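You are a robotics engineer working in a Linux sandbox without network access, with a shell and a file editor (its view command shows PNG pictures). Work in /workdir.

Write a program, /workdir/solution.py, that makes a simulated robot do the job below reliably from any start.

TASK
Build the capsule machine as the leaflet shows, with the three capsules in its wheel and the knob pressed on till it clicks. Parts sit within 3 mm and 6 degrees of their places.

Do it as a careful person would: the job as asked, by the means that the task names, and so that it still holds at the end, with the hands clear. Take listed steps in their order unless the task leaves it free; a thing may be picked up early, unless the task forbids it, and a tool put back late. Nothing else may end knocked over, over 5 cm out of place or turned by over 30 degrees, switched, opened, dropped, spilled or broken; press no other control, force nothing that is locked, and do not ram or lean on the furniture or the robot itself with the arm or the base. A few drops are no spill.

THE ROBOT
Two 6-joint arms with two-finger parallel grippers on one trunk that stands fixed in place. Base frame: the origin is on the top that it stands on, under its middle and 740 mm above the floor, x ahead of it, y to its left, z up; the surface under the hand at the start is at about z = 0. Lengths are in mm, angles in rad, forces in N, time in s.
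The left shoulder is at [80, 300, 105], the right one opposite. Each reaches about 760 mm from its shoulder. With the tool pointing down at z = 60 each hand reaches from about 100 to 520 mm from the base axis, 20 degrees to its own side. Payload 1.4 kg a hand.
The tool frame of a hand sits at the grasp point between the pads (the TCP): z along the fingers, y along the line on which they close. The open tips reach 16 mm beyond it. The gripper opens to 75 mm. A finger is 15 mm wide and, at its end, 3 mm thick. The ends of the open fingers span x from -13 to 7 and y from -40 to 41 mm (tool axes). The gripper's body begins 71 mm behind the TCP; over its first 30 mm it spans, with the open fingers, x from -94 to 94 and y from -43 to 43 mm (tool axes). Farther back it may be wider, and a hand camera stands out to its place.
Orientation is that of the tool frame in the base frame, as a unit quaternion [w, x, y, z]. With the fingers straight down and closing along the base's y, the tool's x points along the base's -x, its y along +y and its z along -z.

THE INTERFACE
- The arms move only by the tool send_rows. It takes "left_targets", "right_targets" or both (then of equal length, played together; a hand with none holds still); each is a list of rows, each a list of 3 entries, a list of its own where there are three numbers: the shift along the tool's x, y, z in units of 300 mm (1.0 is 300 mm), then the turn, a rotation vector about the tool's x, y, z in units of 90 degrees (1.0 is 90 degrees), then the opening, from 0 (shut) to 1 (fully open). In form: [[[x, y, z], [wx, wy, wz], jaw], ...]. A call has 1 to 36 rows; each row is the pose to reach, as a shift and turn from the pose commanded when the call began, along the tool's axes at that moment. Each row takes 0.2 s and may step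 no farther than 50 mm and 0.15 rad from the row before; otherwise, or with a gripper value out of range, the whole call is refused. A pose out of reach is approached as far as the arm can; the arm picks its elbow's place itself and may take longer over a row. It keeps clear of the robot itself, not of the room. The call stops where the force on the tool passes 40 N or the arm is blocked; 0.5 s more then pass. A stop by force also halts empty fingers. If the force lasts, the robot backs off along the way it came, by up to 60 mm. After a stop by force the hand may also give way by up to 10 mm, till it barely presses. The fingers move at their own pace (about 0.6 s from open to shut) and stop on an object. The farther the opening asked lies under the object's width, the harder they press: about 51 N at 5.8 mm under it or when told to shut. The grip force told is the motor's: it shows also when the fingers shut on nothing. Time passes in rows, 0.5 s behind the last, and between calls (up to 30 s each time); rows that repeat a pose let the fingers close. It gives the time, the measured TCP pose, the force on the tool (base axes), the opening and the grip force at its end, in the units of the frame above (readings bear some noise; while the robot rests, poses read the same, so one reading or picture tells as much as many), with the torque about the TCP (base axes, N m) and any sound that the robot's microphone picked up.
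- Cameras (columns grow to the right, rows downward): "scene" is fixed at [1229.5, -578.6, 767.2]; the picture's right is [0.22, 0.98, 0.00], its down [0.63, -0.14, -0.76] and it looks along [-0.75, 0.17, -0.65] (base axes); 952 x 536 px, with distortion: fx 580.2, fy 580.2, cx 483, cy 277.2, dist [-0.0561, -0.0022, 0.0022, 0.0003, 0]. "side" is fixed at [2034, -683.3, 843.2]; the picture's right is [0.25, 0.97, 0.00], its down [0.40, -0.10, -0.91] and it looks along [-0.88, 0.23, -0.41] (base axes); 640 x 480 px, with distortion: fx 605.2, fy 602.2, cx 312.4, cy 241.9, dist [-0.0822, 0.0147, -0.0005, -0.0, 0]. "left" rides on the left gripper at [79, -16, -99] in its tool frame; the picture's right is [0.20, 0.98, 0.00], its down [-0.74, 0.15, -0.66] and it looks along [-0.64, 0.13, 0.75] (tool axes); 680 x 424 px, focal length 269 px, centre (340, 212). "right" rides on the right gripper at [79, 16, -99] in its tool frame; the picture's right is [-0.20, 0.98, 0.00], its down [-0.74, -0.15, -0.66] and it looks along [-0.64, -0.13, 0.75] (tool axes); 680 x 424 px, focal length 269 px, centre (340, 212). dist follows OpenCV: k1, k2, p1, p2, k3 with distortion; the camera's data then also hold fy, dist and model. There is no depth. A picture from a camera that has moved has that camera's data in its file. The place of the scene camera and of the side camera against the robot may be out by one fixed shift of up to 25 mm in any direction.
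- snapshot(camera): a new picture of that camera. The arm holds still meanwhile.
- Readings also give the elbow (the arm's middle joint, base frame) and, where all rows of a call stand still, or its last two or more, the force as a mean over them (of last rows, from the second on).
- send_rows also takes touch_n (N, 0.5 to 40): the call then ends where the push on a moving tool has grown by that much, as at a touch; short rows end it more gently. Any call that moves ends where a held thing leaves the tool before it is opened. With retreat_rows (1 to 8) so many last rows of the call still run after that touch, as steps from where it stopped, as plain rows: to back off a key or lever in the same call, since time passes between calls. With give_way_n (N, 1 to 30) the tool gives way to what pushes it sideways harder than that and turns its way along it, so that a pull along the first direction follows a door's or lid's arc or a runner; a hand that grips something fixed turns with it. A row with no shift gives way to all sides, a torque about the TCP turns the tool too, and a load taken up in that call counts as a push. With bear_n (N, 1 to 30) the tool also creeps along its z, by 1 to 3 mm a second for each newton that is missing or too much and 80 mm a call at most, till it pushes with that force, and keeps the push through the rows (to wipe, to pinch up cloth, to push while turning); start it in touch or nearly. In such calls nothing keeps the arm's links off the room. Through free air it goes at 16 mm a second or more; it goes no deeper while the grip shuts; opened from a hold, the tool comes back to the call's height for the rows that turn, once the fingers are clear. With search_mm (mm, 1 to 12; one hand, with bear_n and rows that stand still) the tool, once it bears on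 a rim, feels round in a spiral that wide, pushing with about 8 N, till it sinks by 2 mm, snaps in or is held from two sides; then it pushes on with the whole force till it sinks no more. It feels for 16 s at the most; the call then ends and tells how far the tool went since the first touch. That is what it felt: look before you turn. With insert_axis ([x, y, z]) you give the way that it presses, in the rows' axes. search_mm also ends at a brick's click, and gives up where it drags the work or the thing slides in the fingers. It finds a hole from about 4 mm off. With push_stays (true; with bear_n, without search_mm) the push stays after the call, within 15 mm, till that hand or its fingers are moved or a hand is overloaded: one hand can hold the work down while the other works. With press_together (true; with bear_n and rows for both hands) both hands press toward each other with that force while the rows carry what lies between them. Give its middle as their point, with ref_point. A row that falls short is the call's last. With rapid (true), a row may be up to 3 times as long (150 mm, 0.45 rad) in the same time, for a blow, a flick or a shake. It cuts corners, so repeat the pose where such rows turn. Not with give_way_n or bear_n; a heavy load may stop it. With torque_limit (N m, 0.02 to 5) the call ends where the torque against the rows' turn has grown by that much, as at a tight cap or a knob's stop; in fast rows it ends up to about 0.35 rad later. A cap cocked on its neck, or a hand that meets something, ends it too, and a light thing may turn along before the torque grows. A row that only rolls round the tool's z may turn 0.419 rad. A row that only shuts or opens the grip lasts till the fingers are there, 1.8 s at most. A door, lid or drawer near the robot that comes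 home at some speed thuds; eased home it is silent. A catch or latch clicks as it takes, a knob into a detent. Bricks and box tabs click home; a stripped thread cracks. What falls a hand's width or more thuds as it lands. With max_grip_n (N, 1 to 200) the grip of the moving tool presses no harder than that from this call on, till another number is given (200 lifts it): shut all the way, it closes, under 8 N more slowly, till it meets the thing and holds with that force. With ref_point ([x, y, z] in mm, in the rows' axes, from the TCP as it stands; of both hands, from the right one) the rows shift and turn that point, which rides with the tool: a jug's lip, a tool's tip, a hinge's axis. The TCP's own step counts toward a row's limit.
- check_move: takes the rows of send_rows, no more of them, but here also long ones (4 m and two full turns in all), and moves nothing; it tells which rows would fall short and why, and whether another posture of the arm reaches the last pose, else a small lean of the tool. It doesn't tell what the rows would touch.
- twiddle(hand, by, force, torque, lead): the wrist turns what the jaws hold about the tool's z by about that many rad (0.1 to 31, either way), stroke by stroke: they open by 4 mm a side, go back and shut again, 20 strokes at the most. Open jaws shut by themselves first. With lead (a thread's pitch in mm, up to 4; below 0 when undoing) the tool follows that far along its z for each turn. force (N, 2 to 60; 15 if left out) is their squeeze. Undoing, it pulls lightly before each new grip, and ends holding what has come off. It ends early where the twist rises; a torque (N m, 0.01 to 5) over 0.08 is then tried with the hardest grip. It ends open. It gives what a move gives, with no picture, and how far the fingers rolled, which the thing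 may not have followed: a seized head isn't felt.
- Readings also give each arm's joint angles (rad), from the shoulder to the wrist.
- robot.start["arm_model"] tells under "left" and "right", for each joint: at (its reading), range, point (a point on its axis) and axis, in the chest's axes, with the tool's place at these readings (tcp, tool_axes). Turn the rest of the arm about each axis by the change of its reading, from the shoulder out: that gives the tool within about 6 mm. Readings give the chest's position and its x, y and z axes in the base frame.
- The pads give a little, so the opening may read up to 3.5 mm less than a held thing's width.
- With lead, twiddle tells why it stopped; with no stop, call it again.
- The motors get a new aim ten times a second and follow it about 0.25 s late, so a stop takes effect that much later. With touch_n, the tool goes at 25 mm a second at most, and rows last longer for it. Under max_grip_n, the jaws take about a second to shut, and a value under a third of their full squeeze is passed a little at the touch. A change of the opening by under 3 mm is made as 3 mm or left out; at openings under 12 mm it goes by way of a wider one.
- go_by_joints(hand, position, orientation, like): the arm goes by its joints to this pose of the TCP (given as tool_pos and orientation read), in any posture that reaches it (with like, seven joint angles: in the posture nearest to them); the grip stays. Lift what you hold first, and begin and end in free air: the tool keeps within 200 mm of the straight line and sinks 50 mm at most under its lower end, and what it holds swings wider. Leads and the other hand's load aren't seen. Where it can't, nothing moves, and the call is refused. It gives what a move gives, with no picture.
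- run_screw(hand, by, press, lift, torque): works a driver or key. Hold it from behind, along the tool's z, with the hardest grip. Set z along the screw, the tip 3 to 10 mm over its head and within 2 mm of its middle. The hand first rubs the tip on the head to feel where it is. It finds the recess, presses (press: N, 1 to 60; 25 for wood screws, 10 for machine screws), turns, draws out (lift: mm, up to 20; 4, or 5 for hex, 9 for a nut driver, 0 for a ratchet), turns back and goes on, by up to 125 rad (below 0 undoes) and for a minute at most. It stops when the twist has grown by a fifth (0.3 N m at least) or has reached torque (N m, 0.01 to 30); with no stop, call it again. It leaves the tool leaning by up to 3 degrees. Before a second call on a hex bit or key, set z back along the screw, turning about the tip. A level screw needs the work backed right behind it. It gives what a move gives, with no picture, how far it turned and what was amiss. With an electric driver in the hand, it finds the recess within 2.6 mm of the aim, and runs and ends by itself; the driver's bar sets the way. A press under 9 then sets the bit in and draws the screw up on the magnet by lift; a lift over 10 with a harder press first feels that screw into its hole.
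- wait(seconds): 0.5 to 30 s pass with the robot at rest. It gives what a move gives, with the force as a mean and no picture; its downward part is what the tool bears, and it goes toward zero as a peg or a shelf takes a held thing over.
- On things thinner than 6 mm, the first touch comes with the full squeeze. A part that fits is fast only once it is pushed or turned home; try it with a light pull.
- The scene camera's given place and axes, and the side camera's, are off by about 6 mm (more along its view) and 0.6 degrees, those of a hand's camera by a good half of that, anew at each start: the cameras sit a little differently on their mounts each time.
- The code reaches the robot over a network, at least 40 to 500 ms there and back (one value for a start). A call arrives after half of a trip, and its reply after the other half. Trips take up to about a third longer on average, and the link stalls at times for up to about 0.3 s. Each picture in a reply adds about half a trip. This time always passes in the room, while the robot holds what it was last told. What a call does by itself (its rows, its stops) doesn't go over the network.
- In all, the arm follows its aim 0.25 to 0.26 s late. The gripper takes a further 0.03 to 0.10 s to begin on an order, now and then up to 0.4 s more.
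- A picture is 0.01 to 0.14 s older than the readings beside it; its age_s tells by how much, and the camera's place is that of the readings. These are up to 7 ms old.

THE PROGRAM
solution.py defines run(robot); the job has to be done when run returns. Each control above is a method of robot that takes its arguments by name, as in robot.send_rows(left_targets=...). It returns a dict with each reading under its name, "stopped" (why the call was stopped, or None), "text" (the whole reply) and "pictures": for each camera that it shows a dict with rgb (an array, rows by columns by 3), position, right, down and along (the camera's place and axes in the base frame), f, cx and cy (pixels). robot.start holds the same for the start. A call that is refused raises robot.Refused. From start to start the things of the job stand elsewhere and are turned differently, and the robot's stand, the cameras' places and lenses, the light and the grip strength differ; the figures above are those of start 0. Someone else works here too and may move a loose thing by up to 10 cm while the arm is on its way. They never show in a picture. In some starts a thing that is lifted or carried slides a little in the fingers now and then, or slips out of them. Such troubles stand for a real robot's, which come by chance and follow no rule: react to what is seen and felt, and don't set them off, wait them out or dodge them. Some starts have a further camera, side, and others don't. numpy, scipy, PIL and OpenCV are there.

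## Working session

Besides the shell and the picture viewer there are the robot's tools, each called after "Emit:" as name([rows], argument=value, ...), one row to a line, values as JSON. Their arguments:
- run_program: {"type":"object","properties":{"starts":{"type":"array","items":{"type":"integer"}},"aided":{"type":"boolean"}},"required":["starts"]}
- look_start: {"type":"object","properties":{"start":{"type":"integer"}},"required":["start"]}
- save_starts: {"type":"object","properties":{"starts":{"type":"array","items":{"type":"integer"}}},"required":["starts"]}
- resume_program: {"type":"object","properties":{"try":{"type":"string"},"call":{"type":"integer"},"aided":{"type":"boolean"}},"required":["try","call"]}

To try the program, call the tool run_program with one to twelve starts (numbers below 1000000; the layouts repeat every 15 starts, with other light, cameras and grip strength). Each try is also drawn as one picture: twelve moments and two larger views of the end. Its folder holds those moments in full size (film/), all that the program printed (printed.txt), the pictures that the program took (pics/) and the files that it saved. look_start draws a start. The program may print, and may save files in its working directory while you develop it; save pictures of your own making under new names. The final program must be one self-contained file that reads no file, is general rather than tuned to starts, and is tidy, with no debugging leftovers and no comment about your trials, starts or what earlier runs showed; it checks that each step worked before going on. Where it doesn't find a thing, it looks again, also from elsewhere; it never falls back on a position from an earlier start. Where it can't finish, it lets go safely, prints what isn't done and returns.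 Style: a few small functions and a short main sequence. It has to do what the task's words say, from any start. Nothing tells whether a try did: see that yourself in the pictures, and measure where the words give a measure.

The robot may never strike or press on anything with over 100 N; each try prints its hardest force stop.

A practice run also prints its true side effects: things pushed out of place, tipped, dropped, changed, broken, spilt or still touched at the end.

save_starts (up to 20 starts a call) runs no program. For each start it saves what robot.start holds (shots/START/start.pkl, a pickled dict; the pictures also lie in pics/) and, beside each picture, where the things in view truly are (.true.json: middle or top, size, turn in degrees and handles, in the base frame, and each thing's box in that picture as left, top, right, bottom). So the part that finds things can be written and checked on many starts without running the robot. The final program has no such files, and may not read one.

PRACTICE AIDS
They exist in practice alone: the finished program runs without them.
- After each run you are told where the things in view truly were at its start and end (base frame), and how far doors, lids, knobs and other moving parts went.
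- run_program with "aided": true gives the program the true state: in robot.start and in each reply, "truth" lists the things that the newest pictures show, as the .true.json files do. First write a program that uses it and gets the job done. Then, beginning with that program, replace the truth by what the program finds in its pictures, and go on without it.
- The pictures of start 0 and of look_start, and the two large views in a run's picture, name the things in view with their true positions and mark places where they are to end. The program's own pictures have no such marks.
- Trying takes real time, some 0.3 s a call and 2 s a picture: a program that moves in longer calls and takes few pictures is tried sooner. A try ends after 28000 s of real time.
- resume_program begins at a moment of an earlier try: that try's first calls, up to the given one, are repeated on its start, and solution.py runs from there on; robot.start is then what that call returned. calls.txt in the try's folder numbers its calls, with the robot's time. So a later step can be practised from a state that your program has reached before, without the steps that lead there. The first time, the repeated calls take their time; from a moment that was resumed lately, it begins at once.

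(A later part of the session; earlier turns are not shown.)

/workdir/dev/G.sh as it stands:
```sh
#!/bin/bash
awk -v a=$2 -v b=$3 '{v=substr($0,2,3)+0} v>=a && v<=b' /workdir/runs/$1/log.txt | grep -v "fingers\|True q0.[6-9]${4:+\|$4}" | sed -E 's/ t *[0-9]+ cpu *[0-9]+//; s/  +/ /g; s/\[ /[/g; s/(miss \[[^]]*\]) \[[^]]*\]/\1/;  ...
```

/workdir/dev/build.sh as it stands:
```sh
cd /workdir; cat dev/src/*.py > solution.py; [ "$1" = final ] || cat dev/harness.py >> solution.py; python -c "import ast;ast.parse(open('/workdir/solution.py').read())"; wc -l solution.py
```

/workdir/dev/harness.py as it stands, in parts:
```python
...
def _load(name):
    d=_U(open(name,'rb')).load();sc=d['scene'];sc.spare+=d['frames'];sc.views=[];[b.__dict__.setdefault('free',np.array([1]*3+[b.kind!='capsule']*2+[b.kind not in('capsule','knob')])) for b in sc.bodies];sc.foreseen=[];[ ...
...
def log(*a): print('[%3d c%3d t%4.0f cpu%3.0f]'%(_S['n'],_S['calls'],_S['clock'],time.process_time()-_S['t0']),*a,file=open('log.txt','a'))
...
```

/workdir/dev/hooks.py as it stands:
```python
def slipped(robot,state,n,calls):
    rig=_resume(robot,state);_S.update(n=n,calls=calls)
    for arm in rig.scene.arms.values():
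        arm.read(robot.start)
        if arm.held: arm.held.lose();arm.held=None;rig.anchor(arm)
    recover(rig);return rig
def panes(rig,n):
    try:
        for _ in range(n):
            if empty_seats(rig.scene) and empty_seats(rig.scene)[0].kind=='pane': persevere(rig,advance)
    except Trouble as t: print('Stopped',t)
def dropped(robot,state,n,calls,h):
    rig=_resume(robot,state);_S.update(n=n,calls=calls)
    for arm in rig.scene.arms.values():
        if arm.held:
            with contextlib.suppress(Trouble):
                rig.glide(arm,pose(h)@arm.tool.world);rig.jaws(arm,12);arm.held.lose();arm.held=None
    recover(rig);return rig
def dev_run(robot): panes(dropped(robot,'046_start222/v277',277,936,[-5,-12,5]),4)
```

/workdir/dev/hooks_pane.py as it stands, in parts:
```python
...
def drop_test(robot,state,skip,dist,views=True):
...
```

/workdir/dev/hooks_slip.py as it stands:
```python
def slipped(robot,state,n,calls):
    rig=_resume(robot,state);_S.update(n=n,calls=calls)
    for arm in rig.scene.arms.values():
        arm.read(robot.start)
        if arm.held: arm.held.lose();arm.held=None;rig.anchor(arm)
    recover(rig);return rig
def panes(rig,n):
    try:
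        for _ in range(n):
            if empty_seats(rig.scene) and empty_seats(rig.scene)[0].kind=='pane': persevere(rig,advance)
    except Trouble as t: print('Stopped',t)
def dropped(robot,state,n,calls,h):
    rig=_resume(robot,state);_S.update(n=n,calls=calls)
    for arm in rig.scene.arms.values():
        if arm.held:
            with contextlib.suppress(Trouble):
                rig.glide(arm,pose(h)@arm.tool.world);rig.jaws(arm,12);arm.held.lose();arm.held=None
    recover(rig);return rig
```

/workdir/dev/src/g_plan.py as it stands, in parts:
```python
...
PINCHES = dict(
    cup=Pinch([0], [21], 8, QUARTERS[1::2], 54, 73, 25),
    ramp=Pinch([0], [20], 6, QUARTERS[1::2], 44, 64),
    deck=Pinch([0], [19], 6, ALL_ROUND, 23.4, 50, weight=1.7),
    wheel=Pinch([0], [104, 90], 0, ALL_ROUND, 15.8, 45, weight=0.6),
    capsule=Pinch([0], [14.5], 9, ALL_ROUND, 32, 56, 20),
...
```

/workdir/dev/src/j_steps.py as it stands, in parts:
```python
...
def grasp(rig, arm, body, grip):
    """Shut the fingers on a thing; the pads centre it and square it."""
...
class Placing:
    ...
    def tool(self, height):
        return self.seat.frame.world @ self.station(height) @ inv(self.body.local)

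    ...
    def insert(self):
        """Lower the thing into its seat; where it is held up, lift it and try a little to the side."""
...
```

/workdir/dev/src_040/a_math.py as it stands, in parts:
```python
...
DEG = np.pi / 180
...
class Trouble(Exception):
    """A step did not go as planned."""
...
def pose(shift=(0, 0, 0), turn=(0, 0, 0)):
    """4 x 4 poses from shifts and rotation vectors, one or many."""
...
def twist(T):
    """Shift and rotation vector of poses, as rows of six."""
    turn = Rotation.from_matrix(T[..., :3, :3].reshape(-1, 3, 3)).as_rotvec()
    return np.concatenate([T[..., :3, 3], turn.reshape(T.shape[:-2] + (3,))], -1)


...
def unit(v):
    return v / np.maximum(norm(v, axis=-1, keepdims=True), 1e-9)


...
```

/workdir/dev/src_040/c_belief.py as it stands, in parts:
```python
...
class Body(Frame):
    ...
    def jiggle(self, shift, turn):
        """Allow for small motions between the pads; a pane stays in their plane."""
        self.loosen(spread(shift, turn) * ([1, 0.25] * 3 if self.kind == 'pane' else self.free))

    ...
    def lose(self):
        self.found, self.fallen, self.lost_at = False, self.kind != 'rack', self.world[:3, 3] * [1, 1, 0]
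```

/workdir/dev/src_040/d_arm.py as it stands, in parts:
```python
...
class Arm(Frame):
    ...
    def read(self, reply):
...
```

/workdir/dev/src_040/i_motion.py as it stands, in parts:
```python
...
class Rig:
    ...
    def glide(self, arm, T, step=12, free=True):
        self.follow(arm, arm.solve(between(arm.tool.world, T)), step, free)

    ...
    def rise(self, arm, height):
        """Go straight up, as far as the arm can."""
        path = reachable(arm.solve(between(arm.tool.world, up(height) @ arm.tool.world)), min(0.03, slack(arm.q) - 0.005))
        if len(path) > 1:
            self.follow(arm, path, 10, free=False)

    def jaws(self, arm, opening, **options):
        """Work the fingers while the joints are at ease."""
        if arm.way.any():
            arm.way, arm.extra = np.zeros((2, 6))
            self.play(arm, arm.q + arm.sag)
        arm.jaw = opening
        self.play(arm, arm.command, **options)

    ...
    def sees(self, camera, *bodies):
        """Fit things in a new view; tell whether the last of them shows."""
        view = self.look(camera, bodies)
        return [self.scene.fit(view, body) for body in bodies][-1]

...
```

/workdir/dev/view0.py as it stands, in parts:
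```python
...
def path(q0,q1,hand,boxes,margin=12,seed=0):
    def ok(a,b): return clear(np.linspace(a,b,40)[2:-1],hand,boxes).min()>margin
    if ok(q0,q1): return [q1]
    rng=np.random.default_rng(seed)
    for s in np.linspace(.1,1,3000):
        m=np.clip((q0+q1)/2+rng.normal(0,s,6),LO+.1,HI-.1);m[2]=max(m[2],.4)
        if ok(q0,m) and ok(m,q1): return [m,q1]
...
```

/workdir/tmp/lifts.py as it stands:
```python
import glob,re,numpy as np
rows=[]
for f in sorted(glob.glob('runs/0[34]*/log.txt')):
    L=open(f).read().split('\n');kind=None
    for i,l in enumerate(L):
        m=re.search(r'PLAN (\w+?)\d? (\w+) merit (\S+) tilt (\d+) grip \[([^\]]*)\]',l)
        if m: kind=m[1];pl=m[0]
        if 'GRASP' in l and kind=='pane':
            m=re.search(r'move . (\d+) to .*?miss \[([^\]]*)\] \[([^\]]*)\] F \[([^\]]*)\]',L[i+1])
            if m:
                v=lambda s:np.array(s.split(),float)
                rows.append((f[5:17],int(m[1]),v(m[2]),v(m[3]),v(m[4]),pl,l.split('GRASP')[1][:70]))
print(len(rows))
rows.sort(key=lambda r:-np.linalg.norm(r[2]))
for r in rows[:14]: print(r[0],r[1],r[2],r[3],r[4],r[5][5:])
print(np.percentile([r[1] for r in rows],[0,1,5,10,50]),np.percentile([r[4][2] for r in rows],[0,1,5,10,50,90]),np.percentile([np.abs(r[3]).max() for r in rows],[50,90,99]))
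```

```bash
cd /workdir && bash dev/G.sh 050_start222 287 299 | grep "move r.* 3[89]\]\|move r.* 4[01]\]"; sed -n 95,184p dev/src/d_arm.py
```

```text
287 move r 6 to [204 -99 39] miss [-0.3 -0.9 2.2] F [0 -0 7]
287 move r 26 to [179 -94 39] miss [14.9 -0.8 3.6] F [6 -1 7]
292 move r 7 to [203 -98 39] miss [-1.7 -0.9 1.7] F [2 -1 9]
292 move r 24 to [179 -94 39] miss [13.6 -0.5 3.6] F [5 -1 9]
297 move r 7 to [203 -98 39] miss [-1.6 -1.3 1.6] F [-0 0 6]
297 move r 24 to [179 -94 39] miss [17 -2.9 3.2] F [5 -2 8]
        self.fingers = [Body(belief, 'finger', shape) for shape in FINGERS]
        self.errors, self.q, self.held = np.zeros((3, 6)), np.zeros(6), None
        self.command, self.jaw, self.claims = None, 75, []
        self.way, self.sag, self.extra = np.zeros((3, 6))
        self.band = np.array([0.3, 0.15, 0.85, 0.8, 0.55, 0.5]) * DEG

    def read(self, reply):
        angles, s = reply[self.hand + '_joint angles'], self.side
        q = np.array([s * angles[0], angles[1], angles[3], angles[4], s * (angles[5] - np.pi / 2), s * angles[6]])
        self.forget(np.exp(-np.abs(q - self.q) / 0.25 - norm(q - self.q) / 1.5))
        self.q, self.load = q, weight_torques(q)
        self.opening, self.force = reply[self.hand + '_opening'], np.array(reply[self.hand + '_ft_force'])
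        self.correct(np.zeros(18))
        for finger, side in zip(self.fingers, (1, -1)):
            finger.parent, finger.local = self.tool, pose(side * self.opening / 2 * Y)

    def forget(self, keep):
        rows, cov = slice(self.slot.stop - 6, self.slot.stop), self.belief.cov
        self.errors[2] *= keep
        cov[rows] *= np.reshape(keep, (-1, 1))
        cov[:, rows] *= keep
        cov[rows, rows] += np.diag((1 - keep ** 2) * JOINT_DOUBT[2] ** 2)

    def error(self, load):
        return self.errors[0] + self.errors[1] * load + self.errors[2]

    def correct(self, step):
        self.errors += step.reshape(3, 6)
        self.link_poses = chain(self.q + self.error(self.load))
        self.local = self.link_poses[6]

    def basis(self):
        links = inv(self.local) @ self.link_poses[:6]
        axes = np.einsum('jik,jk->ji', links[:, :3, :3], JOINT_AXES)
        J = np.c_[np.cross(links[:, :3, 3], axes), axes].T
        return np.c_[J, J * self.load, J]

    def friction(self, q):
        """How far each joint's command must lead to move it."""
        return self.band + np.abs(weight_torques(q)) * [0, 0.135 * DEG, 0, 0, 0, 0]

    def commands(self, path, push):
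        """Commands that take the joints along a path, in spite of sag, friction, the load and a downward push."""
        at, commands = self.q, []
        caution = 0.25 * (np.abs(path[-1] - at).max() < 0.06)
        for q, friction in zip(path, self.friction(path)):
            moves = np.abs(q - at) > DEAD_BAND
            way = np.where(moves, np.sign(q - at), self.way)
            self.extra = np.where(way == self.way, self.extra, -caution * way * friction)
            self.way, at = way, np.where(moves, q, at)
            commands.append(q + self.sag + way * friction + self.extra)
        links = chain(path)
        point = (links[:, 6] @ (self.held.local if self.held else np.eye(4)))[:, :3, 3]
        force = np.multiply.outer((PINCHES[self.held.kind].weight if self.held else 0) - push, Z)
        return np.clip(commands + joint_torques(links, point, force) / STIFFNESS, LOW - 0.03, HIGH + 0.035)

    def learn(self, start, goal):
        """Draw the lesson from how far a free move has missed its goal."""
        miss = np.clip(goal - self.q, -1.5 * DEG, 1.5 * DEG)
        moved = np.abs(self.q - start) > DEAD_BAND / 2
        lasting = 0.15 * moved * (self.extra + miss)
        self.extra += miss - 2 * lasting + 0.12 * self.way * self.friction(goal) * ~moved * (miss * self.way > DEAD_BAND)
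        self.sag = np.clip(self.sag + lasting, -2 * DEG, 2 * DEG)
        self.band = np.clip(self.band + lasting * self.way, -0.3 * DEG, 2 * DEG)

    def links(self, q):
        """Where the links and the tool truly are at these readings."""
        links = self.foot.local @ chain(q + self.error(weight_torques(q)))
        links[..., 6, :, :] = links[..., 6, :, :] @ self.tool.local
        return links

    def solve(self, T):
        """The readings at which the tool truly is at T."""
        q = chain_angles(inv(self.foot.local) @ T @ inv(self.tool.local))
        return np.where(q[..., 2:3] > 0.25, q - self.error(weight_torques(q - self.errors[0])), -9)

    def trunk_gap(self, q):
        """The gap between the hand and the robot's body, as the robot's own safeguard reckons it."""
        centres = carry(self.home @ chain(q)[..., 6, :, :], ENVELOPE[:, :3] * [1, self.side, 1])
        return (norm(centres[..., None, :] - TRUNK[:, :3], axis=-1) - ENVELOPE[:, 3:] - TRUNK[:, 3]).min((-1, -2))

    def outline(self, links=None, opening=None, load=None):
        """Balls (centres, radii) that cover the links, the hand and its load, in this order."""
        links = self.links(self.q) if links is None else links
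        hand = hand_balls(self.opening if opening is None else opening, self.side)
        if load:
            hand = np.vstack([hand, np.pad(carry(load.local, load.shape.skin), ((0, 0), (0, 1)))])
        sets = LINK_BALLS + [hand]
        centres = [carry(links[..., j, :, :], part[:, :3]) for j, part in zip((0, 1, 2, 3, 4, 6), sets)]
        return np.concatenate(centres, -2), np.vstack(sets)[:, 3]
```

```bash
cd /workdir && rm -rf runs/050_start222/pics runs/050_start222/v*.pkl; python - <<'E'
import sys;sys.path.insert(0,'dev');from ed import sub
sub('j','''    """Press the fingertips lightly on a flat pane and slide it over the rack."""''','''    """Press the fingertips lightly on a flat pane and slide it over the rack; the soft arm has to aim beyond the goal."""''')
sub('j',"""    for T in (pane.world, goal):
""","""    for T in (pane.world, pose(18 * unit(((goal - pane.world) @ grip)[:3, 3])) @ goal):
""")
E
bash dev/build.sh
```

```text
2329 solution.py
```

Emit:
resume_program(try="046_start222", call=936)

```text
start 222: the program ran to its end; ended at 1617 s after 158 calls; force stops 0; side effects: none; picture: runs/051_start222/film.png
truly, at the start (base frame, mm): machine housing middle [323.0, -308.0, 54.0], turned 129.0 degrees; capsule ramp middle [220.0, 100.0, 20.0], turned -164.0 degrees; catch cup middle [398.0, -154.0, 14.0], turned 37.0 degrees; deck plate middle [417.0, -496.0, 14.0], turned 130.0 degrees; dosing wheel middle [546.0, -610.0, 59.0], turned 43.0 degrees; prize capsule middle [656.0, -478.0, 15.0], turned -143.0 degrees; prize capsule middle [713.0, -536.0, 15.0], turned -133.0 degrees; prize capsule middle [684.0, -616.0, 15.0], turned -137.0 degrees; grooved post middle [293.0, -37.0, 47.0], turned 150.0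 degrees; window pane middle [260.0, -95.0, 52.0], turned 135.0 degrees; grooved post middle [152.0, -33.0, 47.0], turned 151.0 degrees; window pane middle [225.0, -130.0, 52.0], turned 135.0 degrees; grooved post middle [55.0, -127.0, 47.0], turned 106.0 degrees; window pane middle [189.0, -165.0, 52.0], turned 135.0 degrees; grooved post middle [2.0, -102.0, 47.0], turned 104.0 degrees; window pane middle [153.0, -200.0, 52.0], turned 135.0 degrees
truly, at the end (base frame, mm): machine housing middle [323.0, -308.0, 54.0], turned 129.0 degrees; capsule ramp middle [334.0, -300.0, 30.0], turned 129.0 degrees; catch cup middle [383.0, -261.0, 20.0], turned 129.0 degrees; deck plate middle [299.0, -327.0, 86.0], turned 129.0 degrees; dosing wheel middle [300.0, -326.0, 139.0], turned 129.0 degrees; prize capsule middle [271.0, -347.0, 95.0], turned -106.0 degrees; prize capsule middle [286.0, -291.0, 95.0], turned -106.0 degrees; prize capsule middle [324.0, -347.0, 95.0], turned -136.0 degrees; grooved post middle [310.0, -232.0, 127.0], turned 129.0 degrees; window pane middle [260.0, -94.0, 52.0], turned 135.0 degrees; grooved post middle [204.0, -317.0, 127.0], turned 39.0 degrees; window pane middle [247.0, -370.0, 122.0], turned 129.0 degrees; grooved post middle [289.0, -423.0, 127.0], turned 39.0 degrees; window pane middle [342.0, -379.0, 122.0], turned 39.0 degrees; grooved post middle [395.0, -337.0, 127.0], turned -51.0 degrees; window pane middle [352.0, -285.0, 122.0], turned 129.0 degrees
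```

```bash
cd /workdir && grep "PLAN plan_scoop left\|PLAN pane\|TROUBLE\|GRASP\|WATCH\|RELEASE\|SINK\|said" runs/051_start222/log.txt | sed -E 's/ t *[0-9]+ cpu *[0-9]+//' | cut -c1-130;  bash dev/G.sh 051_start222 277 320 | grep "move r.* 3[89]\]\|move r.* 4[01]\]"
```

```text
[280 c949] PLAN plan_scoop left merit 26 tilt 20 from [ 4. 17. 24.] to [-57.  49.  24.]
[285 c965] PLAN plan_scoop left merit 27 tilt 20 from [-39.  42.  24.] to [-57.  49.  24.]
[290 c981] PLAN plan_scoop left merit 32 tilt 40 from [-44.  44.  25.] to False
[294 c1003] GRASP off 0.0 -0.0 -0.0 -0.0 -0.0 -0.0 -> 0.0 -0.0 -0.0 -0.0 -0.0 0.0 open 2.9 60.1
[296 c1006] PLAN pane3 left merit 17 tilt 36 grip [-48.  -0.  73.] to rack 0.0 75.0 10.0 0.0 0.0 0.0
[300 c1016]  WATCH pane 1.5 -2.8 30.7 -0.2 0.5 -0.5 | m13 
[302 c1023]  WATCH pane -1.3 -1.8 19.4 -0.0 0.3 -0.3 | m13 
[304 c1026]  WATCH pane 0.8 -2.1 21.0 -0.1 -0.1 -0.3 | m13 
[306 c1030]  WATCH pane -1.7 0.4 20.3 0.4 0.3 -0.2 | m13 
[306 c1040]  SINK pane 0.6 -1.1 8.5 -0.3 -0.2 0.2 | m13 
[308 c1042]  WATCH pane 1.3 -0.2 9.7 -0.3 -0.2 0.3 | m13 
[310 c1045]  WATCH pane 0.9 0.3 16.8 -0.1 0.3 0.3 | m13 
[310 c1052]  SINK pane 0.3 0.5 10.7 0.2 -0.1 -0.1 | m13 
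[312 c1054]  WATCH pane 2.3 1.3 13.2 0.2 -0.3 -0.1 | m13 
[314 c1057]  WATCH pane 1.0 3.6 15.2 0.5 0.2 -0.1 | m13 
[316 c1064]  WATCH pane 0.3 -0.9 20.4 -0.1 -0.3 -0.1 | m13 
[316 c1071]  SINK pane -0.5 -2.0 11.4 -0.3 0.0 -0.3 | m13 
[318 c1073]  WATCH pane 0.7 -1.7 12.7 -0.1 -0.2 -0.3 | m13 
[320 c1076]  WATCH pane -2.7 -4.0 16.7 -0.1 0.2 -0.5 | m13 
[322 c1081]  WATCH pane 0.6 -0.9 21.1 -0.1 -0.1 -0.1 | m13 
[322 c1087]  SINK pane -3.7 -0.7 -2.9 0.2 0.8 -0.3 | m13 
[324 c1089]  WATCH pane -0.9 -0.8 -0.2 0.2 0.1 -0.4 | m13 
[324 c1093]  RELEASE pane 0.7 -1.0 0.0 0.0 0.0 -0.0 | m13 
282 move r 6 to [216 -144 39] miss [-0.8 -0.8 2.1] F [-1 -2 8]
282 move r 89 to [191 -60 39] miss [7.5 -17.9 2.6] F [3 -8 10]
287 move r 7 to [203 -93 39] miss [-1.5 -0.9 1.1] F [2 -1 7]
287 move r 37 to [189 -59 39] miss [5.7 -15 1.5] F [0 -7 8]
```

```bash
cd /workdir && rm -rf runs/051_start222/pics runs/051_start222/v*.pkl; python - <<'E'
import sys;sys.path.insert(0,'dev');from ed import sub
sub('j',"pose(18 * unit(","pose(30 * unit(")
sub('j',"""    grasp(rig, arm, body, grip)
    rig.rise(arm, 45)
    body.jiggle(0.7, 1)
    rig.sees(arm.hand, body)
""","""    grasp(rig, arm, body, grip)
    lift(rig, arm, body)
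""")
sub('j',"""def pick(rig, arm, body, grip):""",'''def lift(rig, arm, body):
    """Lift a thing and see how it is held; a pane that brings its rack along is set down again."""
    taken = arm.tool.world
    rig.rise(arm, 45)
    if body.kind == 'pane' and norm(twist(inv(taken) @ arm.tool.world)[3:]) > 2 * DEG:
        rig.glide(arm, taken, free=False)
        rig.jaws(arm, PINCHES['pane'].opening)
        arm.lose_load()
        raise Trouble('the pane sticks in the rack')
    body.jiggle(0.7, 1)
    rig.sees(arm.hand, body)


def pick(rig, arm, body, grip):''')
sub('i',"""                arm.held.lose()
                arm.held = None
""","""                arm.lose_load()
""")
sub('d',"""    def error(self, load):""","""    def lose_load(self):
        self.held.lose()
        self.held = None

    def error(self, load):""")
E
cat dev/hooks_slip.py > dev/hooks.py; sed -n '1,/    return rig/p' dev/hooks_pane.py >> dev/hooks.py; cp dev/hooks.py dev/hooks_all.py;  echo "def dev_run(robot): panes(drop_test(robot,'040_start222/c717',0,0,False),10)" >> dev/hooks.py; bash dev/build.sh
```

```text
2343 solution.py
```

Emit:
resume_program(try="040_start222", call=717)

```text
start 222: the program ran to its end; ended at 1557 s after 339 calls; force stops 0; side effects: none; picture: runs/052_start222/film.png
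truly, at the start (base frame, mm): machine housing middle [323.0, -308.0, 54.0], turned 129.0 degrees; capsule ramp middle [220.0, 100.0, 20.0], turned -164.0 degrees; catch cup middle [398.0, -154.0, 14.0], turned 37.0 degrees; deck plate middle [417.0, -496.0, 14.0], turned 130.0 degrees; dosing wheel middle [546.0, -610.0, 59.0], turned 43.0 degrees; prize capsule middle [656.0, -478.0, 15.0], turned -143.0 degrees; prize capsule middle [713.0, -536.0, 15.0], turned -133.0 degrees; prize capsule middle [684.0, -616.0, 15.0], turned -137.0 degrees; grooved post middle [293.0, -37.0, 47.0], turned 150.0 degrees; window pane middle [260.0, -95.0, 52.0], turned 135.0 degrees; grooved post middle [152.0, -33.0, 47.0], turned 151.0 degrees; window pane middle [225.0, -130.0, 52.0], turned 135.0 degrees; grooved post middle [55.0, -127.0, 47.0], turned 106.0 degrees; window pane middle [189.0, -165.0, 52.0], turned 135.0 degrees; grooved post middle [2.0, -102.0, 47.0], turned 104.0 degrees; window pane middle [153.0, -200.0, 52.0], turned 135.0 degrees
truly, at the end (base frame, mm): machine housing middle [323.0, -308.0, 54.0], turned 129.0 degrees; capsule ramp middle [334.0, -300.0, 30.0], turned 129.0 degrees; catch cup middle [383.0, -261.0, 20.0], turned 129.0 degrees; deck plate middle [299.0, -327.0, 86.0], turned 129.0 degrees; dosing wheel middle [299.0, -326.0, 139.0], turned 129.0 degrees; prize capsule middle [271.0, -347.0, 95.0], turned -106.0 degrees; prize capsule middle [286.0, -291.0, 95.0], turned -106.0 degrees; prize capsule middle [324.0, -347.0, 95.0], turned -136.0 degrees; grooved post middle [310.0, -231.0, 127.0], turned 129.0 degrees; window pane middle [258.0, -274.0, 122.0], turned 38.0 degrees; grooved post middle [204.0, -316.0, 127.0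], turned 39.0 degrees; window pane middle [246.0, -370.0, 122.0], turned 129.0 degrees; grooved post middle [289.0, -423.0, 127.0], turned 40.0 degrees; window pane middle [352.0, -284.0, 122.0], turned -51.0 degrees; grooved post middle [395.0, -337.0, 127.0], turned -51.0 degrees; window pane middle [342.0, -380.0, 122.0], turned -141.0 degrees
```

```bash
cd /workdir && cat > dev/Q.sh <<'E'
grep "PLAN plan_scoop left\|PLAN pane\|TROUBLE\|GRASP\|DROPPED\|find\|said\|Error" /workdir/runs/$1/log.txt | sed -E 's/ t *[0-9]+ cpu *[0-9]+//; s/  +/ /g; s/-> .* open/open/' | cut -c1-110 | head -${2:-60}
E
bash dev/Q.sh 052_start222; grep -c SINK runs/052_start222/log.txt; python tmp/lifts.py | head -5;  rm -rf runs/052_start222/pics runs/052_start222/v*.pkl; cp dev/hooks_all.py dev/hooks.py;  echo "def dev_run(robot): panes(drop_test(robot,'040_start222/c717',0,70,False),10)" >> dev/hooks.py
```

```text
[225 c718] PLAN pane0 right merit 27 tilt 16 grip [20. 0. 66.] to housing 0.0 -68.0 80.0 0.0 0.0 180.0
[229 c734] GRASP off 0.2 -0.3 1.0 0.0 0.1 0.0 open 3.2 60.1
[230 c738] DROPPED -1.4 -76.6 56.3 0.7 0.1 0.4
[232 c745] TROUBLE no place to look from for the right arm
[233 c746] PLAN pane1 right merit 40 tilt 24 grip [-20. 0. 54.] to housing 0.0 -68.0 80.0 0.0 0.0 0.0
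[237 c759] GRASP off -0.0 -0.6 0.1 0.2 -0.1 -0.2 open 3.2 60.3
[248 c796] PLAN pane2 right merit 41 tilt 24 grip [20. 0. 54.] to housing 0.0 68.0 80.0 0.0 0.0 180.0
[252 c815] GRASP off -0.3 0.1 0.1 -0.1 0.0 0.2 open 3.2 59.9
[263 c860] PLAN pane3 right merit 42 tilt 32 grip [-20. 0. 66.] to housing 68.0 0.0 80.0 0.0 0.0 90.0
[267 c878] GRASP off -0.5 0.2 0.5 -0.2 0.1 0.2 open 3.2 59.8
[278 c919] PLAN pane0 right merit 17 tilt 8 grip [-40. 0. 66.] to rack 0.0 75.0 10.0 0.0 0.0 0.0
[282 c935] GRASP off -0.2 -0.6 -0.6 0.3 0.0 -0.1 open 3.2 60.1
[305 c997] PLAN pane0 right merit 37 tilt 24 grip [20. 0. 54.] to housing -68.0 0.0 80.0 -0.0 -0.0 -90.0
[309 c1018] GRASP off 0.0 0.7 0.9 -0.2 -0.1 0.2 open 3.2 60.5
7
119
047_start222 18 [ 9.5  6.1 -6.5] [-0.2  0.3  0.6 -3.4 -0.  -0.7] [-0. -0. -6.] pane3 right merit 41 tilt 40 grip [-31.  -0.  88.]
040_start219 45 [-0.4  2.3 -5. ] [ 0.1  0.1  0.8 -0.5  0.2 -0.1] [-0.  0. -3.] pane2 left merit 33 tilt 64 grip [-20.   0.  66.]
034_start188 45 [ 0.5 -4.3 -2.2] [-0.3 -0.4  0.9 -0.  -0.   0.1] [-0.  1. -2.] pane1 right merit 37 tilt 0 grip [-20.   0.  66.]
040_start223 45 [ 1.5  1.3 -4.1] [ 0.2  0.4 -0.1  0.5  0.1  0. ] [ 0. -1. -2.] pane2 left merit 31 tilt 64 grip [20.  0. 66.]
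```

Emit:
resume_program(try="040_start222", call=717)

```text
start 222: the program ran to its end; ended at 1843 s after 431 calls; force stops 0; side effects: none; picture: runs/053_start222/film.png
truly, at the start (base frame, mm): machine housing middle [323.0, -308.0, 54.0], turned 129.0 degrees; capsule ramp middle [220.0, 100.0, 20.0], turned -164.0 degrees; catch cup middle [398.0, -154.0, 14.0], turned 37.0 degrees; deck plate middle [417.0, -496.0, 14.0], turned 130.0 degrees; dosing wheel middle [546.0, -610.0, 59.0], turned 43.0 degrees; prize capsule middle [656.0, -478.0, 15.0], turned -143.0 degrees; prize capsule middle [713.0, -536.0, 15.0], turned -133.0 degrees; prize capsule middle [684.0, -616.0, 15.0], turned -137.0 degrees; grooved post middle [293.0, -37.0, 47.0], turned 150.0 degrees; window pane middle [260.0, -95.0, 52.0], turned 135.0 degrees; grooved post middle [152.0, -33.0, 47.0], turned 151.0 degrees; window pane middle [225.0, -130.0, 52.0], turned 135.0 degrees; grooved post middle [55.0, -127.0, 47.0], turned 106.0 degrees; window pane middle [189.0, -165.0, 52.0], turned 135.0 degrees; grooved post middle [2.0, -102.0, 47.0], turned 104.0 degrees; window pane middle [153.0, -200.0, 52.0], turned 135.0 degrees
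truly, at the end (base frame, mm): machine housing middle [323.0, -308.0, 54.0], turned 129.0 degrees; capsule ramp middle [334.0, -300.0, 30.0], turned 129.0 degrees; catch cup middle [383.0, -261.0, 20.0], turned 129.0 degrees; deck plate middle [299.0, -326.0, 86.0], turned 129.0 degrees; dosing wheel middle [299.0, -326.0, 139.0], turned 129.0 degrees; prize capsule middle [271.0, -347.0, 95.0], turned -106.0 degrees; prize capsule middle [286.0, -291.0, 95.0], turned -106.0 degrees; prize capsule middle [324.0, -347.0, 95.0], turned -136.0 degrees; grooved post middle [310.0, -232.0, 127.0], turned 129.0 degrees; window pane middle [256.0, -275.0, 122.0], turned 39.0 degrees; grooved post middle [204.0, -317.0, 127.0], turned 39.0 degrees; window pane middle [246.0, -370.0, 122.0], turned 129.0 degrees; grooved post middle [289.0, -423.0, 127.0], turned 41.0 degrees; window pane middle [352.0, -284.0, 122.0], turned -51.0 degrees; grooved post middle [395.0, -337.0, 127.0], turned -51.0 degrees; window pane middle [342.0, -379.0, 122.0], turned -141.0 degrees
Trying again: the pane is not where it was
```

```bash
cd /workdir; bash dev/Q.sh 053_start222; grep -c SINK runs/053_start222/log.txt; python tmp/lifts.py | head -5; ls runs | tail -3
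```

```text
[225 c718] PLAN pane0 right merit 27 tilt 16 grip [20. 0. 66.] to housing 0.0 -68.0 80.0 0.0 0.0 180.0
[229 c733] GRASP off 0.4 -0.1 1.2 -0.2 0.1 -0.1 open 3.2 60.1
[230 c738] DROPPED 0.1 -36.4 111.3 7.6 -7.3 9.7
[235 c757] PLAN pane2 right merit 32 tilt 32 grip [33. 0. 89.] to housing 0.0 68.0 80.0 0.0 0.0 180.0
[239 c771] GRASP off -0.4 -0.7 0.7 0.0 -0.1 -0.3 open 2.9 59.8
[254 c824] PLAN pane3 right merit 34 tilt 40 grip [-31. -0. 88.] to housing 68.0 0.0 80.0 0.0 0.0 90.0
[258 c838] GRASP off 1.3 0.2 -0.2 0.1 -0.1 0.2 open 2.9 60.1
[273 c892] PLAN pane1 left merit 35 tilt 72 grip [-13. 0. 81.] to housing 0.0 -68.0 108.0 0.0 0.0 180.0
[274 c900] TROUBLE the pane is not where it was
[277 c910] find rack True 203.3 -149.6 0.0 0.0 0.0 -45.2
[279 c920] PLAN pane1 right merit 27 tilt 24 grip [-34. -0. 90.] to housing 0.0 -68.0 80.0 0.0 0.0 0.0
[283 c935] GRASP off 0.0 -0.5 1.0 0.0 0.0 -0.2 open 2.9 59.9
[298 c982] find pane0 True 170.6 -257.8 23.2 46.3 -97.0 -97.3
[298 c982] PLAN plan_scoop left merit 22 tilt 40 from [ 11. -104. 23.] to [29. 74. 24.]
[302 c998] TROUBLE no place to look from for the right arm
[303 c999] find pane0 True 294.0 -137.5 26.7 73.0 -64.1 -64.5
[303 c999] PLAN plan_scoop left merit 26 tilt 55 from [30. 41. 27.] to [-0. 74. 24.]
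[308 c1014] find pane0 True 294.9 -92.5 24.7 73.0 -62.7 -63.2
[308 c1014] PLAN plan_scoop left merit 35 tilt 55 from [ 0. 74. 25.] to False
[312 c1041] GRASP off 0.0 -0.0 0.0 0.0 -0.0 0.0 open 2.9 60.2
[314 c1044] PLAN pane0 left merit 17 tilt 54 grip [-44. 0. 67.] to rack 0.0 75.0 10.0 0.0 0.0 0.0
[315 c1047] TROUBLE no place to look from for the right arm
[330 c1094] PLAN pane0 right merit 43 tilt 24 grip [20. 0. 54.] to housing -68.0 0.0 80.0 -0.0 -0.0 -90.0
[334 c1115] GRASP off 0.4 0.1 -1.0 -0.0 0.0 0.0 open 3.2 59.7
6
119
047_start222 18 [ 9.5  6.1 -6.5] [-0.2  0.3  0.6 -3.4 -0.  -0.7] [-0. -0. -6.] pane3 right merit 41 tilt 40 grip [-31.  -0.  88.]
040_start219 45 [-0.4  2.3 -5. ] [ 0.1  0.1  0.8 -0.5  0.2 -0.1] [-0.  0. -3.] pane2 left merit 33 tilt 64 grip [-20.   0.  66.]
034_start188 45 [ 0.5 -4.3 -2.2] [-0.3 -0.4  0.9 -0.  -0.   0.1] [-0.  1. -2.] pane1 right merit 37 tilt 0 grip [-20.   0.  66.]
040_start223 45 [ 1.5  1.3 -4.1] [ 0.2  0.4 -0.1  0.5  0.1  0. ] [ 0. -1. -2.] pane2 left merit 31 tilt 64 grip [20.  0. 66.]
051_start222
052_start222
053_start222
```

```bash
cd /workdir && rm -rf runs/053_start222/pics runs/053_start222/v*.pkl; sed -i 's/0\[34\]\*/0[3-9]*/' tmp/lifts.py; cp dev/hooks_all.py dev/hooks.py; cat >> dev/hooks.py <<'P'
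CASES={'040_start213/c674':(1,50),'040_start221/c796':(0,30),'040_start223/c777':(2,30),'040_start224/c725':(1,0),'040_start226/c820':(2,60)}
def dev_run(robot):
    def off(k):
        sc=_load('/workdir/runs/%s.pkl'%k)['scene'];e=0
        for a in sc.arms.values(): q=a.q;a.read(robot.start);e+=norm(a.q-q)
        return e
    k=min(CASES,key=off);print(k,CASES[k]);panes(drop_test(robot,k,*CASES[k],False),12)
P
bash dev/build.sh; ls runs/040_start213/c674.pkl runs/040_start221/c796.pkl runs/040_start223/c777.pkl runs/040_start224/c725.pkl runs/040_start226/c820.pkl
```

```text
2343 solution.py
runs/040_start213/c674.pkl
runs/040_start221/c796.pkl
runs/040_start223/c777.pkl
runs/040_start224/c725.pkl
runs/040_start226/c820.pkl
```

Emit:
resume_program(try="040_start213", call=674)

```text
start 213: the program ran to its end; ended at 1445 s after 204 calls; force stops 0; side effects: pane holder tipped; caps pane is still touched; picture: runs/054_start213/film.png
truly, at the start (base frame, mm): machine housing middle [392.0, -249.0, 54.0], turned 131.0 degrees; capsule ramp middle [201.0, -396.0, 20.0], turned -25.0 degrees; catch cup middle [267.0, 68.0, 14.0], turned 171.0 degrees; deck plate middle [494.0, -481.0, 14.0], turned 125.0 degrees; dosing wheel middle [645.0, -617.0, 59.0], turned -131.0 degrees; prize capsule middle [662.0, -468.0, 15.0], turned -121.0 degrees; prize capsule middle [717.0, -545.0, 15.0], turned 108.0 degrees; prize capsule middle [543.0, -647.0, 15.0], turned -126.0 degrees; grooved post middle [278.0, -28.0, 47.0], turned 98.0 degrees; window pane middle [265.0, -109.0, 52.0], turned 127.0 degrees; grooved post middle [138.0, 47.0, 47.0], turned 165.0 degrees; window pane middle [225.0, -139.0, 52.0], turned 127.0 degrees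; grooved post middle [62.0, -93.0, 47.0], turned 157.0 degrees; window pane middle [185.0, -169.0, 52.0], turned 127.0 degrees; grooved post middle [-17.0, -104.0, 47.0], turned 165.0 degrees; window pane middle [145.0, -199.0, 52.0], turned 127.0 degrees
truly, at the end (base frame, mm): machine housing middle [392.0, -249.0, 54.0], turned 131.0 degrees; capsule ramp middle [403.0, -239.0, 30.0], turned 131.0 degrees; catch cup middle [450.0, -199.0, 20.0], turned 131.0 degrees; deck plate middle [371.0, -268.0, 86.0], turned 131.0 degrees; dosing wheel middle [371.0, -269.0, 139.0], turned -145.0 degrees; prize capsule middle [345.0, -286.0, 95.0], turned -77.0 degrees; prize capsule middle [394.0, -290.0, 96.0], turned 94.0 degrees; prize capsule middle [358.0, -236.0, 95.0], turned -102.0 degrees; grooved post middle [377.0, -171.0, 128.0], turned 130.0 degrees; window pane middle [145.0, -244.0, 5.0], turned 97.0 degrees; grooved post middle [466.0, -275.0, 127.0], turned 131.0 degrees; window pane middle [307.0, -347.0, 229.0], turned -51.0 degrees; grooved post middle [363.0, -364.0, 127.0], turned -49.0 degrees; window pane middle [225.0, -220.0, 2.0], turned 37.0 degrees; grooved post middle [273.0, -262.0, 130.0], turned 131.0 degrees; window pane middle [415.0, -319.0, 122.0], turned 41.0 degrees
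040_start213/c674 (1, 50)
Trying again: the pane is not where it was
Trying again: the pane is not where it was
Trying again: the pane is not where it was
Trying again: the right arm is held up
Trying again: the right arm is held up
Stopped the right arm is held up
```

Emit:
resume_program(try="040_start221", call=796)

```text
start 221: the program ran to its end; ended at 1848 s after 435 calls; force stops 0; side effects: none; picture: runs/055_start221/film.png
truly, at the start (base frame, mm): machine housing middle [439.0, -226.0, 54.0], turned -44.0 degrees; capsule ramp middle [279.0, -384.0, 20.0], turned 3.0 degrees; catch cup middle [265.0, 90.0, 14.0], turned -14.0 degrees; deck plate middle [506.0, -433.0, 14.0], turned 141.0 degrees; dosing wheel middle [729.0, -448.0, 59.0], turned 39.0 degrees; prize capsule middle [816.0, -386.0, 15.0], turned 8.0 degrees; prize capsule middle [617.0, -561.0, 15.0], turned 172.0 degrees; prize capsule middle [529.0, -591.0, 15.0], turned -89.0 degrees; grooved post middle [147.0, -46.0, 47.0], turned 125.0 degrees; window pane middle [294.0, -70.0, 52.0], turned 144.0 degrees; grooved post middle [194.0, 109.0, 47.0], turned 140.0 degrees; window pane middle [265.0, -111.0, 52.0], turned 144.0 degrees; grooved post middle [33.0, -183.0, 47.0], turned 120.0 degrees; window pane middle [235.0, -151.0, 52.0], turned 144.0 degrees; grooved post middle [137.0, 13.0, 47.0], turned 172.0 degrees; window pane middle [206.0, -192.0, 52.0], turned 144.0 degrees
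truly, at the end (base frame, mm): machine housing middle [439.0, -226.0, 54.0], turned -44.0 degrees; capsule ramp middle [429.0, -237.0, 30.0], turned -44.0 degrees; catch cup middle [385.0, -282.0, 20.0], turned -44.0 degrees; deck plate middle [460.0, -205.0, 86.0], turned -44.0 degrees; dosing wheel middle [461.0, -205.0, 139.0], turned 47.0 degrees; prize capsule middle [484.0, -226.0, 96.0], turned 19.0 degrees; prize capsule middle [483.0, -180.0, 95.0], turned -123.0 degrees; prize capsule middle [433.0, -178.0, 97.0], turned -90.0 degrees; grooved post middle [556.0, -202.0, 127.0], turned 46.0 degrees; window pane middle [278.0, -130.0, 24.0], turned 146.0 degrees; grooved post middle [462.0, -301.0, 127.0], turned 51.0 degrees; window pane middle [509.0, -251.0, 122.0], turned -134.0 degrees; grooved post middle [457.0, -109.0, 127.0], turned -134.0 degrees; window pane middle [276.0, -398.0, 2.0], turned 152.0 degrees; grooved post middle [363.0, -207.0, 127.0], turned 141.0 degrees; window pane middle [411.0, -157.0, 122.0], turned -134.0 degrees
040_start221/c796 (0, 30)
Trying again: the right hand has lost its load
Trying again: the right arm was stopped: stopped in row 17 (right hand): the held thing left the tool; the commanded pose is now the measured one
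Trying again: the right hand has lost its load
```

Emit:
resume_program(try="040_start223", call=777)

```text
start 223: the program ran to its end; ended at 1727 s after 349 calls; force stops 0; side effects: none; picture: runs/056_start223/film.png
truly, at the start (base frame, mm): machine housing middle [419.0, -234.0, 54.0], turned 125.0 degrees; capsule ramp middle [202.0, -410.0, 20.0], turned -134.0 degrees; catch cup middle [315.0, 8.0, 14.0], turned 139.0 degrees; deck plate middle [485.0, -446.0, 14.0], turned 133.0 degrees; dosing wheel middle [564.0, -587.0, 59.0], turned 47.0 degrees; prize capsule middle [779.0, -565.0, 15.0], turned 96.0 degrees; prize capsule middle [673.0, -470.0, 15.0], turned 158.0 degrees; prize capsule middle [811.0, -473.0, 15.0], turned 124.0 degrees; grooved post middle [166.0, -4.0, 47.0], turned 126.0 degrees; window pane middle [257.0, -81.0, 52.0], turned 137.0 degrees; grooved post middle [230.0, 60.0, 47.0], turned 104.0 degrees; window pane middle [223.0, -118.0, 52.0], turned 137.0 degrees; grooved post middle [59.0, -81.0, 47.0], turned 143.0 degrees; window pane middle [188.0, -154.0, 52.0], turned 137.0 degrees; grooved post middle [87.0, 21.0, 47.0], turned 165.0 degrees; window pane middle [154.0, -190.0, 52.0], turned 137.0 degrees
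truly, at the end (base frame, mm): machine housing middle [419.0, -234.0, 54.0], turned 125.0 degrees; capsule ramp middle [431.0, -226.0, 30.0], turned 125.0 degrees; catch cup middle [482.0, -190.0, 20.0], turned 124.0 degrees; deck plate middle [394.0, -250.0, 86.0], turned 125.0 degrees; dosing wheel middle [394.0, -250.0, 139.0], turned 128.0 degrees; prize capsule middle [368.0, -228.0, 96.0], turned 59.0 degrees; prize capsule middle [365.0, -269.0, 95.0], turned -164.0 degrees; prize capsule middle [412.0, -280.0, 95.0], turned -141.0 degrees; grooved post middle [378.0, -345.0, 127.0], turned 37.0 degrees; window pane middle [434.0, -306.0, 122.0], turned -145.0 degrees; grooved post middle [299.0, -234.0, 127.0], turned 125.0 degrees; window pane middle [355.0, -196.0, 122.0], turned -145.0 degrees; grooved post middle [489.0, -267.0, 127.0], turned 125.0 degrees; window pane middle [450.0, -212.0, 122.0], turned 125.0 degrees; grooved post middle [411.0, -157.0, 127.0], turned -144.0 degrees; window pane middle [338.0, -290.0, 122.0], turned 125.0 degrees
040_start223/c777 (2, 30)
```

```bash
cd /workdir && for r in 054_start213 055_start221 056_start223; do echo $r; bash dev/Q.sh $r 28; done;  python tmp/lifts.py | head -6
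```

```text
054_start213
[207 c675] PLAN pane3 right merit 40 tilt 24 grip [20. 0. 66.] to housing -68.0 0.0 80.0 -0.0 -0.0 -90.0
[211 c692] GRASP off -0.6 -0.1 1.2 0.0 -0.1 -0.0 open 3.2 55.5
[222 c728] PLAN pane2 right merit 42 tilt 16 grip [20. 0. 54.] to housing 0.0 68.0 80.0 0.0 0.0 180.0
[226 c743] GRASP off 0.5 -0.2 -0.1 0.0 0.1 -0.1 open 3.2 56.2
[227 c748] DROPPED 3.4 28.8 103.6 1.6 -6.9 -20.1
[232 c768] PLAN pane1 left merit 36 tilt 72 grip [13. -0. 81.] to housing 0.0 -68.0 108.0 0.0 0.0 0.0
[233 c775] TROUBLE the pane is not where it was
[236 c785] find rack False 
[236 c785] find rack True 206.3 -146.9 0.0 0.0 0.0 -52.9
[236 c785] PLAN pane1 right merit 42 tilt 16 grip [-20. 0. 54.] to housing 0.0 68.0 80.0 0.0 0.0 0.0
[237 c790] TROUBLE the pane is not where it was
[240 c800] find rack True 205.9 -147.2 0.0 0.0 0.0 127.0
[240 c800] PLAN pane2 right merit 41 tilt 24 grip [20. 0. 54.] to housing 0.0 68.0 80.0 0.0 0.0 180.0
[241 c805] TROUBLE the pane is not where it was
[246 c825] PLAN pane1 right merit 35 tilt 24 grip [34. 0. 90.] to housing 0.0 68.0 80.0 0.0 0.0 180.0
[250 c843] GRASP off -0.3 0.5 1.2 -0.3 -0.2 0.2 open 3.2 56.2
[251 c848] TROUBLE the right arm is held up F[-6. 2. 7.] dq[ 0. -2.7 -0.7 2.4 -4.9 -0.3]
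[253 c853] TROUBLE no place to look from for the right arm
[255 c860] TROUBLE no place to look from for the right arm
[256 c861] PLAN pane1 right merit 40 tilt 23 grip [36. -0. 87.] to housing 0.0 68.0 80.0 0.0 0.0 180.0
[256 c863] TROUBLE the right arm is held up F[-2. -6. 2.] dq[-1.3 -0.6 -0.8 0.1 5.9 -5.7]
[258 c868] TROUBLE no place to look from for the right arm
[260 c875] TROUBLE no place to look from for the right arm
[261 c876] PLAN pane1 right merit 40 tilt 23 grip [36. -0. 87.] to housing 0.0 68.0 80.0 0.0 0.0 180.0
[261 c878] TROUBLE the right arm is held up F[-3. -5. 2.] dq[-1.1 -1. -1.1 -1.2 4.3 -2.5]
055_start221
[231 c797] PLAN pane0 right merit 37 tilt 48 grip [-20. 0. 66.] to housing 0.0 68.0 80.0 0.0 0.0 180.0
[235 c813] GRASP off -0.0 0.6 0.2 -0.2 -0.1 0.3 open 3.2 55.0
[236 c818] DROPPED -6.9 -97.9 76.2 -6.0 -0.1 -0.4
[241 c838] PLAN pane1 right merit 38 tilt 40 grip [-11. -0. 88.] to housing 68.0 0.0 80.0 -0.0 -0.0 -90.0
[245 c853] GRASP off 0.0 0.6 -0.2 -0.1 0.1 0.1 open 3.1 55.0
[260 c910] PLAN pane2 right merit 41 tilt 40 grip [-31. -0. 88.] to housing 0.0 -68.0 80.0 0.0 0.0 180.0
[264 c926] GRASP off 0.4 -0.3 0.3 0.0 0.1 -0.0 open 3.0 54.9
[264 c928] TROUBLE the right hand has lost its load
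[266 c936] said ['heard: thud', 'stopped in row 17 (right hand): the held thing left the tool; the commanded p
[266 c937] TROUBLE the right arm was stopped: stopped in row 17 (right hand): the held thing left the tool; th
[271 c956] PLAN pane3 right merit 42 tilt 40 grip [-31. -0. 88.] to housing -68.0 0.0 80.0 -0.0 -0.0 -90.0
[275 c970] GRASP off -0.8 0.3 -0.3 0.0 0.0 0.2 open 3.0 55.4
[275 c971] said ['stopped in row 6 (right hand): the held thing left the tool; the commanded pose is now the m
[275 c972] TROUBLE the right hand has lost its load
[280 c993] PLAN pane0 right merit 44 tilt 40 grip [-31. -0. 88.] to housing -68.0 0.0 80.0 -0.0 -0.0 -90.0
[284 c1007] GRASP off 0.9 -0.8 -0.2 0.1 -0.0 -0.5 open 3.0 54.9
[297 c1048] find pane2 True 328.7 -25.9 21.7 87.6 -20.6 -20.1
[297 c1048] find pane3 True 328.3 -26.1 22.2 87.7 -20.5 -20.1
[297 c1048] PLAN plan_scoop left merit 20 tilt 55 from [ -5. -80. 22.] to [57. 25. 24.]
[300 c1061] find pane3 True 255.7 -127.1 13.5 52.8 80.8 120.2
[302 c1065] find pane2 True 304.4 -48.1 24.3 86.4 -25.6 -27.0
[302 c1065] PLAN plan_scoop left merit 14 tilt 40 from [ 7. -48. 25.] to [57. 49. 24.]
[307 c1083] find pane2 True 297.7 -51.3 24.4 87.4 -25.6 -25.6
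[307 c1083] PLAN plan_scoop left merit 4 tilt 40 from [ 10. -42. 24.] to [57. 49. 24.]
[312 c1104] find pane2 True 253.5 -126.1 26.1 33.3 108.7 108.1
[312 c1104] PLAN plan_scoop left merit 10 tilt 40 from [ 5. -38. 26.] to [57. 49. 24.]
[317 c1121] find pane2 True 249.3 -128.3 25.3 32.4 110.0 107.8
[317 c1121] PLAN plan_scoop left merit -inf tilt 0 from [ 7. -34. 24.] to False
056_start223
[226 c778] find knob False 
[226 c778] PLAN pane3 right merit 24 tilt 16 grip [-20. 0. 54.] to housing 0.0 68.0 80.0 0.0 0.0 0.0
[230 c793] GRASP off 0.4 0.7 -0.5 -0.4 -0.1 -0.1 open 3.1 49.7
[241 c835] PLAN pane2 left merit 31 tilt 64 grip [20. 0. 66.] to housing 0.0 -68.0 108.0 0.0 0.0 0.0
[245 c855] GRASP off 0.3 -0.8 0.8 0.3 -0.0 -0.3 open 3.1 50.3
[257 c890] PLAN pane0 right merit 39 tilt 32 grip [-20. 0. 66.] to housing -68.0 0.0 80.0 0.0 0.0 90.0
[261 c910] GRASP off 0.1 -0.7 -0.0 0.1 0.1 0.0 open 3.1 50.0
[262 c915] DROPPED -2.2 -92.0 80.0 -3.4 -4.1 5.6
[267 c935] PLAN pane1 right merit 27 tilt 32 grip [-33. -0. 89.] to housing 68.0 0.0 80.0 0.0 0.0 90.0
[271 c951] GRASP off 0.0 0.8 0.1 -0.4 0.1 0.5 open 3.1 50.6
[284 c996] find pane0 True 222.5 -121.6 25.0 34.1 103.4 100.0
[284 c996] PLAN plan_scoop left merit 22 tilt 20 from [ -7. -68. 25.] to [ 57. -74. 24.]
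[289 c1012] find pane0 True 188.0 -80.4 25.7 41.6 102.3 100.7
[289 c1012] PLAN plan_scoop left merit 35 tilt 40 from [ 50. -77. 25.] to False
[293 c1034] GRASP off 0.0 -0.0 0.0 0.0 -0.0 -0.0 open 3.1 50.0
[295 c1037] PLAN pane0 left merit 15 tilt 39 grip [47. 0. 65.] to rack 0.0 -75.0 10.0 0.0 0.0 0.0
[296 c1040] TROUBLE no place to look from for the right arm
[306 c1067] PLAN pane0 right merit 46 tilt 32 grip [-20. 0. 66.] to housing -68.0 0.0 80.0 0.0 0.0 90.0
[310 c1090] GRASP off 0.6 -0.0 0.6 0.1 -0.1 -0.2 open 3.4 50.0
143
047_start222 18 [ 9.5  6.1 -6.5] [-0.2  0.3  0.6 -3.4 -0.  -0.7] [-0. -0. -6.] pane3 right merit 41 tilt 40 grip [-31.  -0.  88.]
054_start213 45 [ 3.6  3.1 -7. ] [-0.1  0.4  1.1 -2.1 -0.  -0.2] [-2. -2. -8.] pane1 right merit 35 tilt 24 grip [34.  0. 90.]
040_start219 45 [-0.4  2.3 -5. ] [ 0.1  0.1  0.8 -0.5  0.2 -0.1] [-0.  0. -3.] pane2 left merit 33 tilt 64 grip [-20.   0.  66.]
034_start188 45 [ 0.5 -4.3 -2.2] [-0.3 -0.4  0.9 -0.  -0.   0.1] [-0.  1. -2.] pane1 right merit 37 tilt 0 grip [-20.   0.  66.]
040_start223 45 [ 1.5  1.3 -4.1] [ 0.2  0.4 -0.1  0.5  0.1  0. ] [ 0. -1. -2.] pane2 left merit 31 tilt 64 grip [20.  0. 66.]
```

```bash
cd /workdir && python dev/show.py 054_start213 3 0.75 231 233o 241o 250o 251o 252; cp tmp/a.png tmp/b.png; python dev/show.py 055_start221 3 0.75 264o 265 275o 301o 306o 307; bash dev/G.sh 055_start221 264 266 | head -14
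```

```text
264 view right
264 lid None q0.00 n0 s0
264 GRASP off 0.4 -0.3 0.3 0 0.1 0 -> 0.8 0 0 0 0.1 0.1
264 TROUBLE the right hand has lost its load
264 move r 30 to [268 -166 171] miss [-0.7 -1.4 0.3] F [-2 -2 -3]
264 move l 30 to [348 362 394] miss [1 2.6 3.2] F [-1 -2 -3]
264 move r 445 to [247 -491 475] miss [-1 0.6 -3.9] F [0 -0 -2]
264 move l 32 to [346 363 364] miss [-0.6 0.5 -2 ] F [1 -0 4]
264 ADVANCE pane
265 view scene
266 view scene
266 said ['heard: thud', 'stopped in row 17 (right hand): the held thing left the tool; the commanded pose is now the me
266 TROUBLE the right arm was stopped: stopped in row 17 (right hand): the held thing left the tool; the commanded pose 
266 move r 30 to [326 -363 383] miss [-0.6 -1 2 ] F [-1 1 -3]
```

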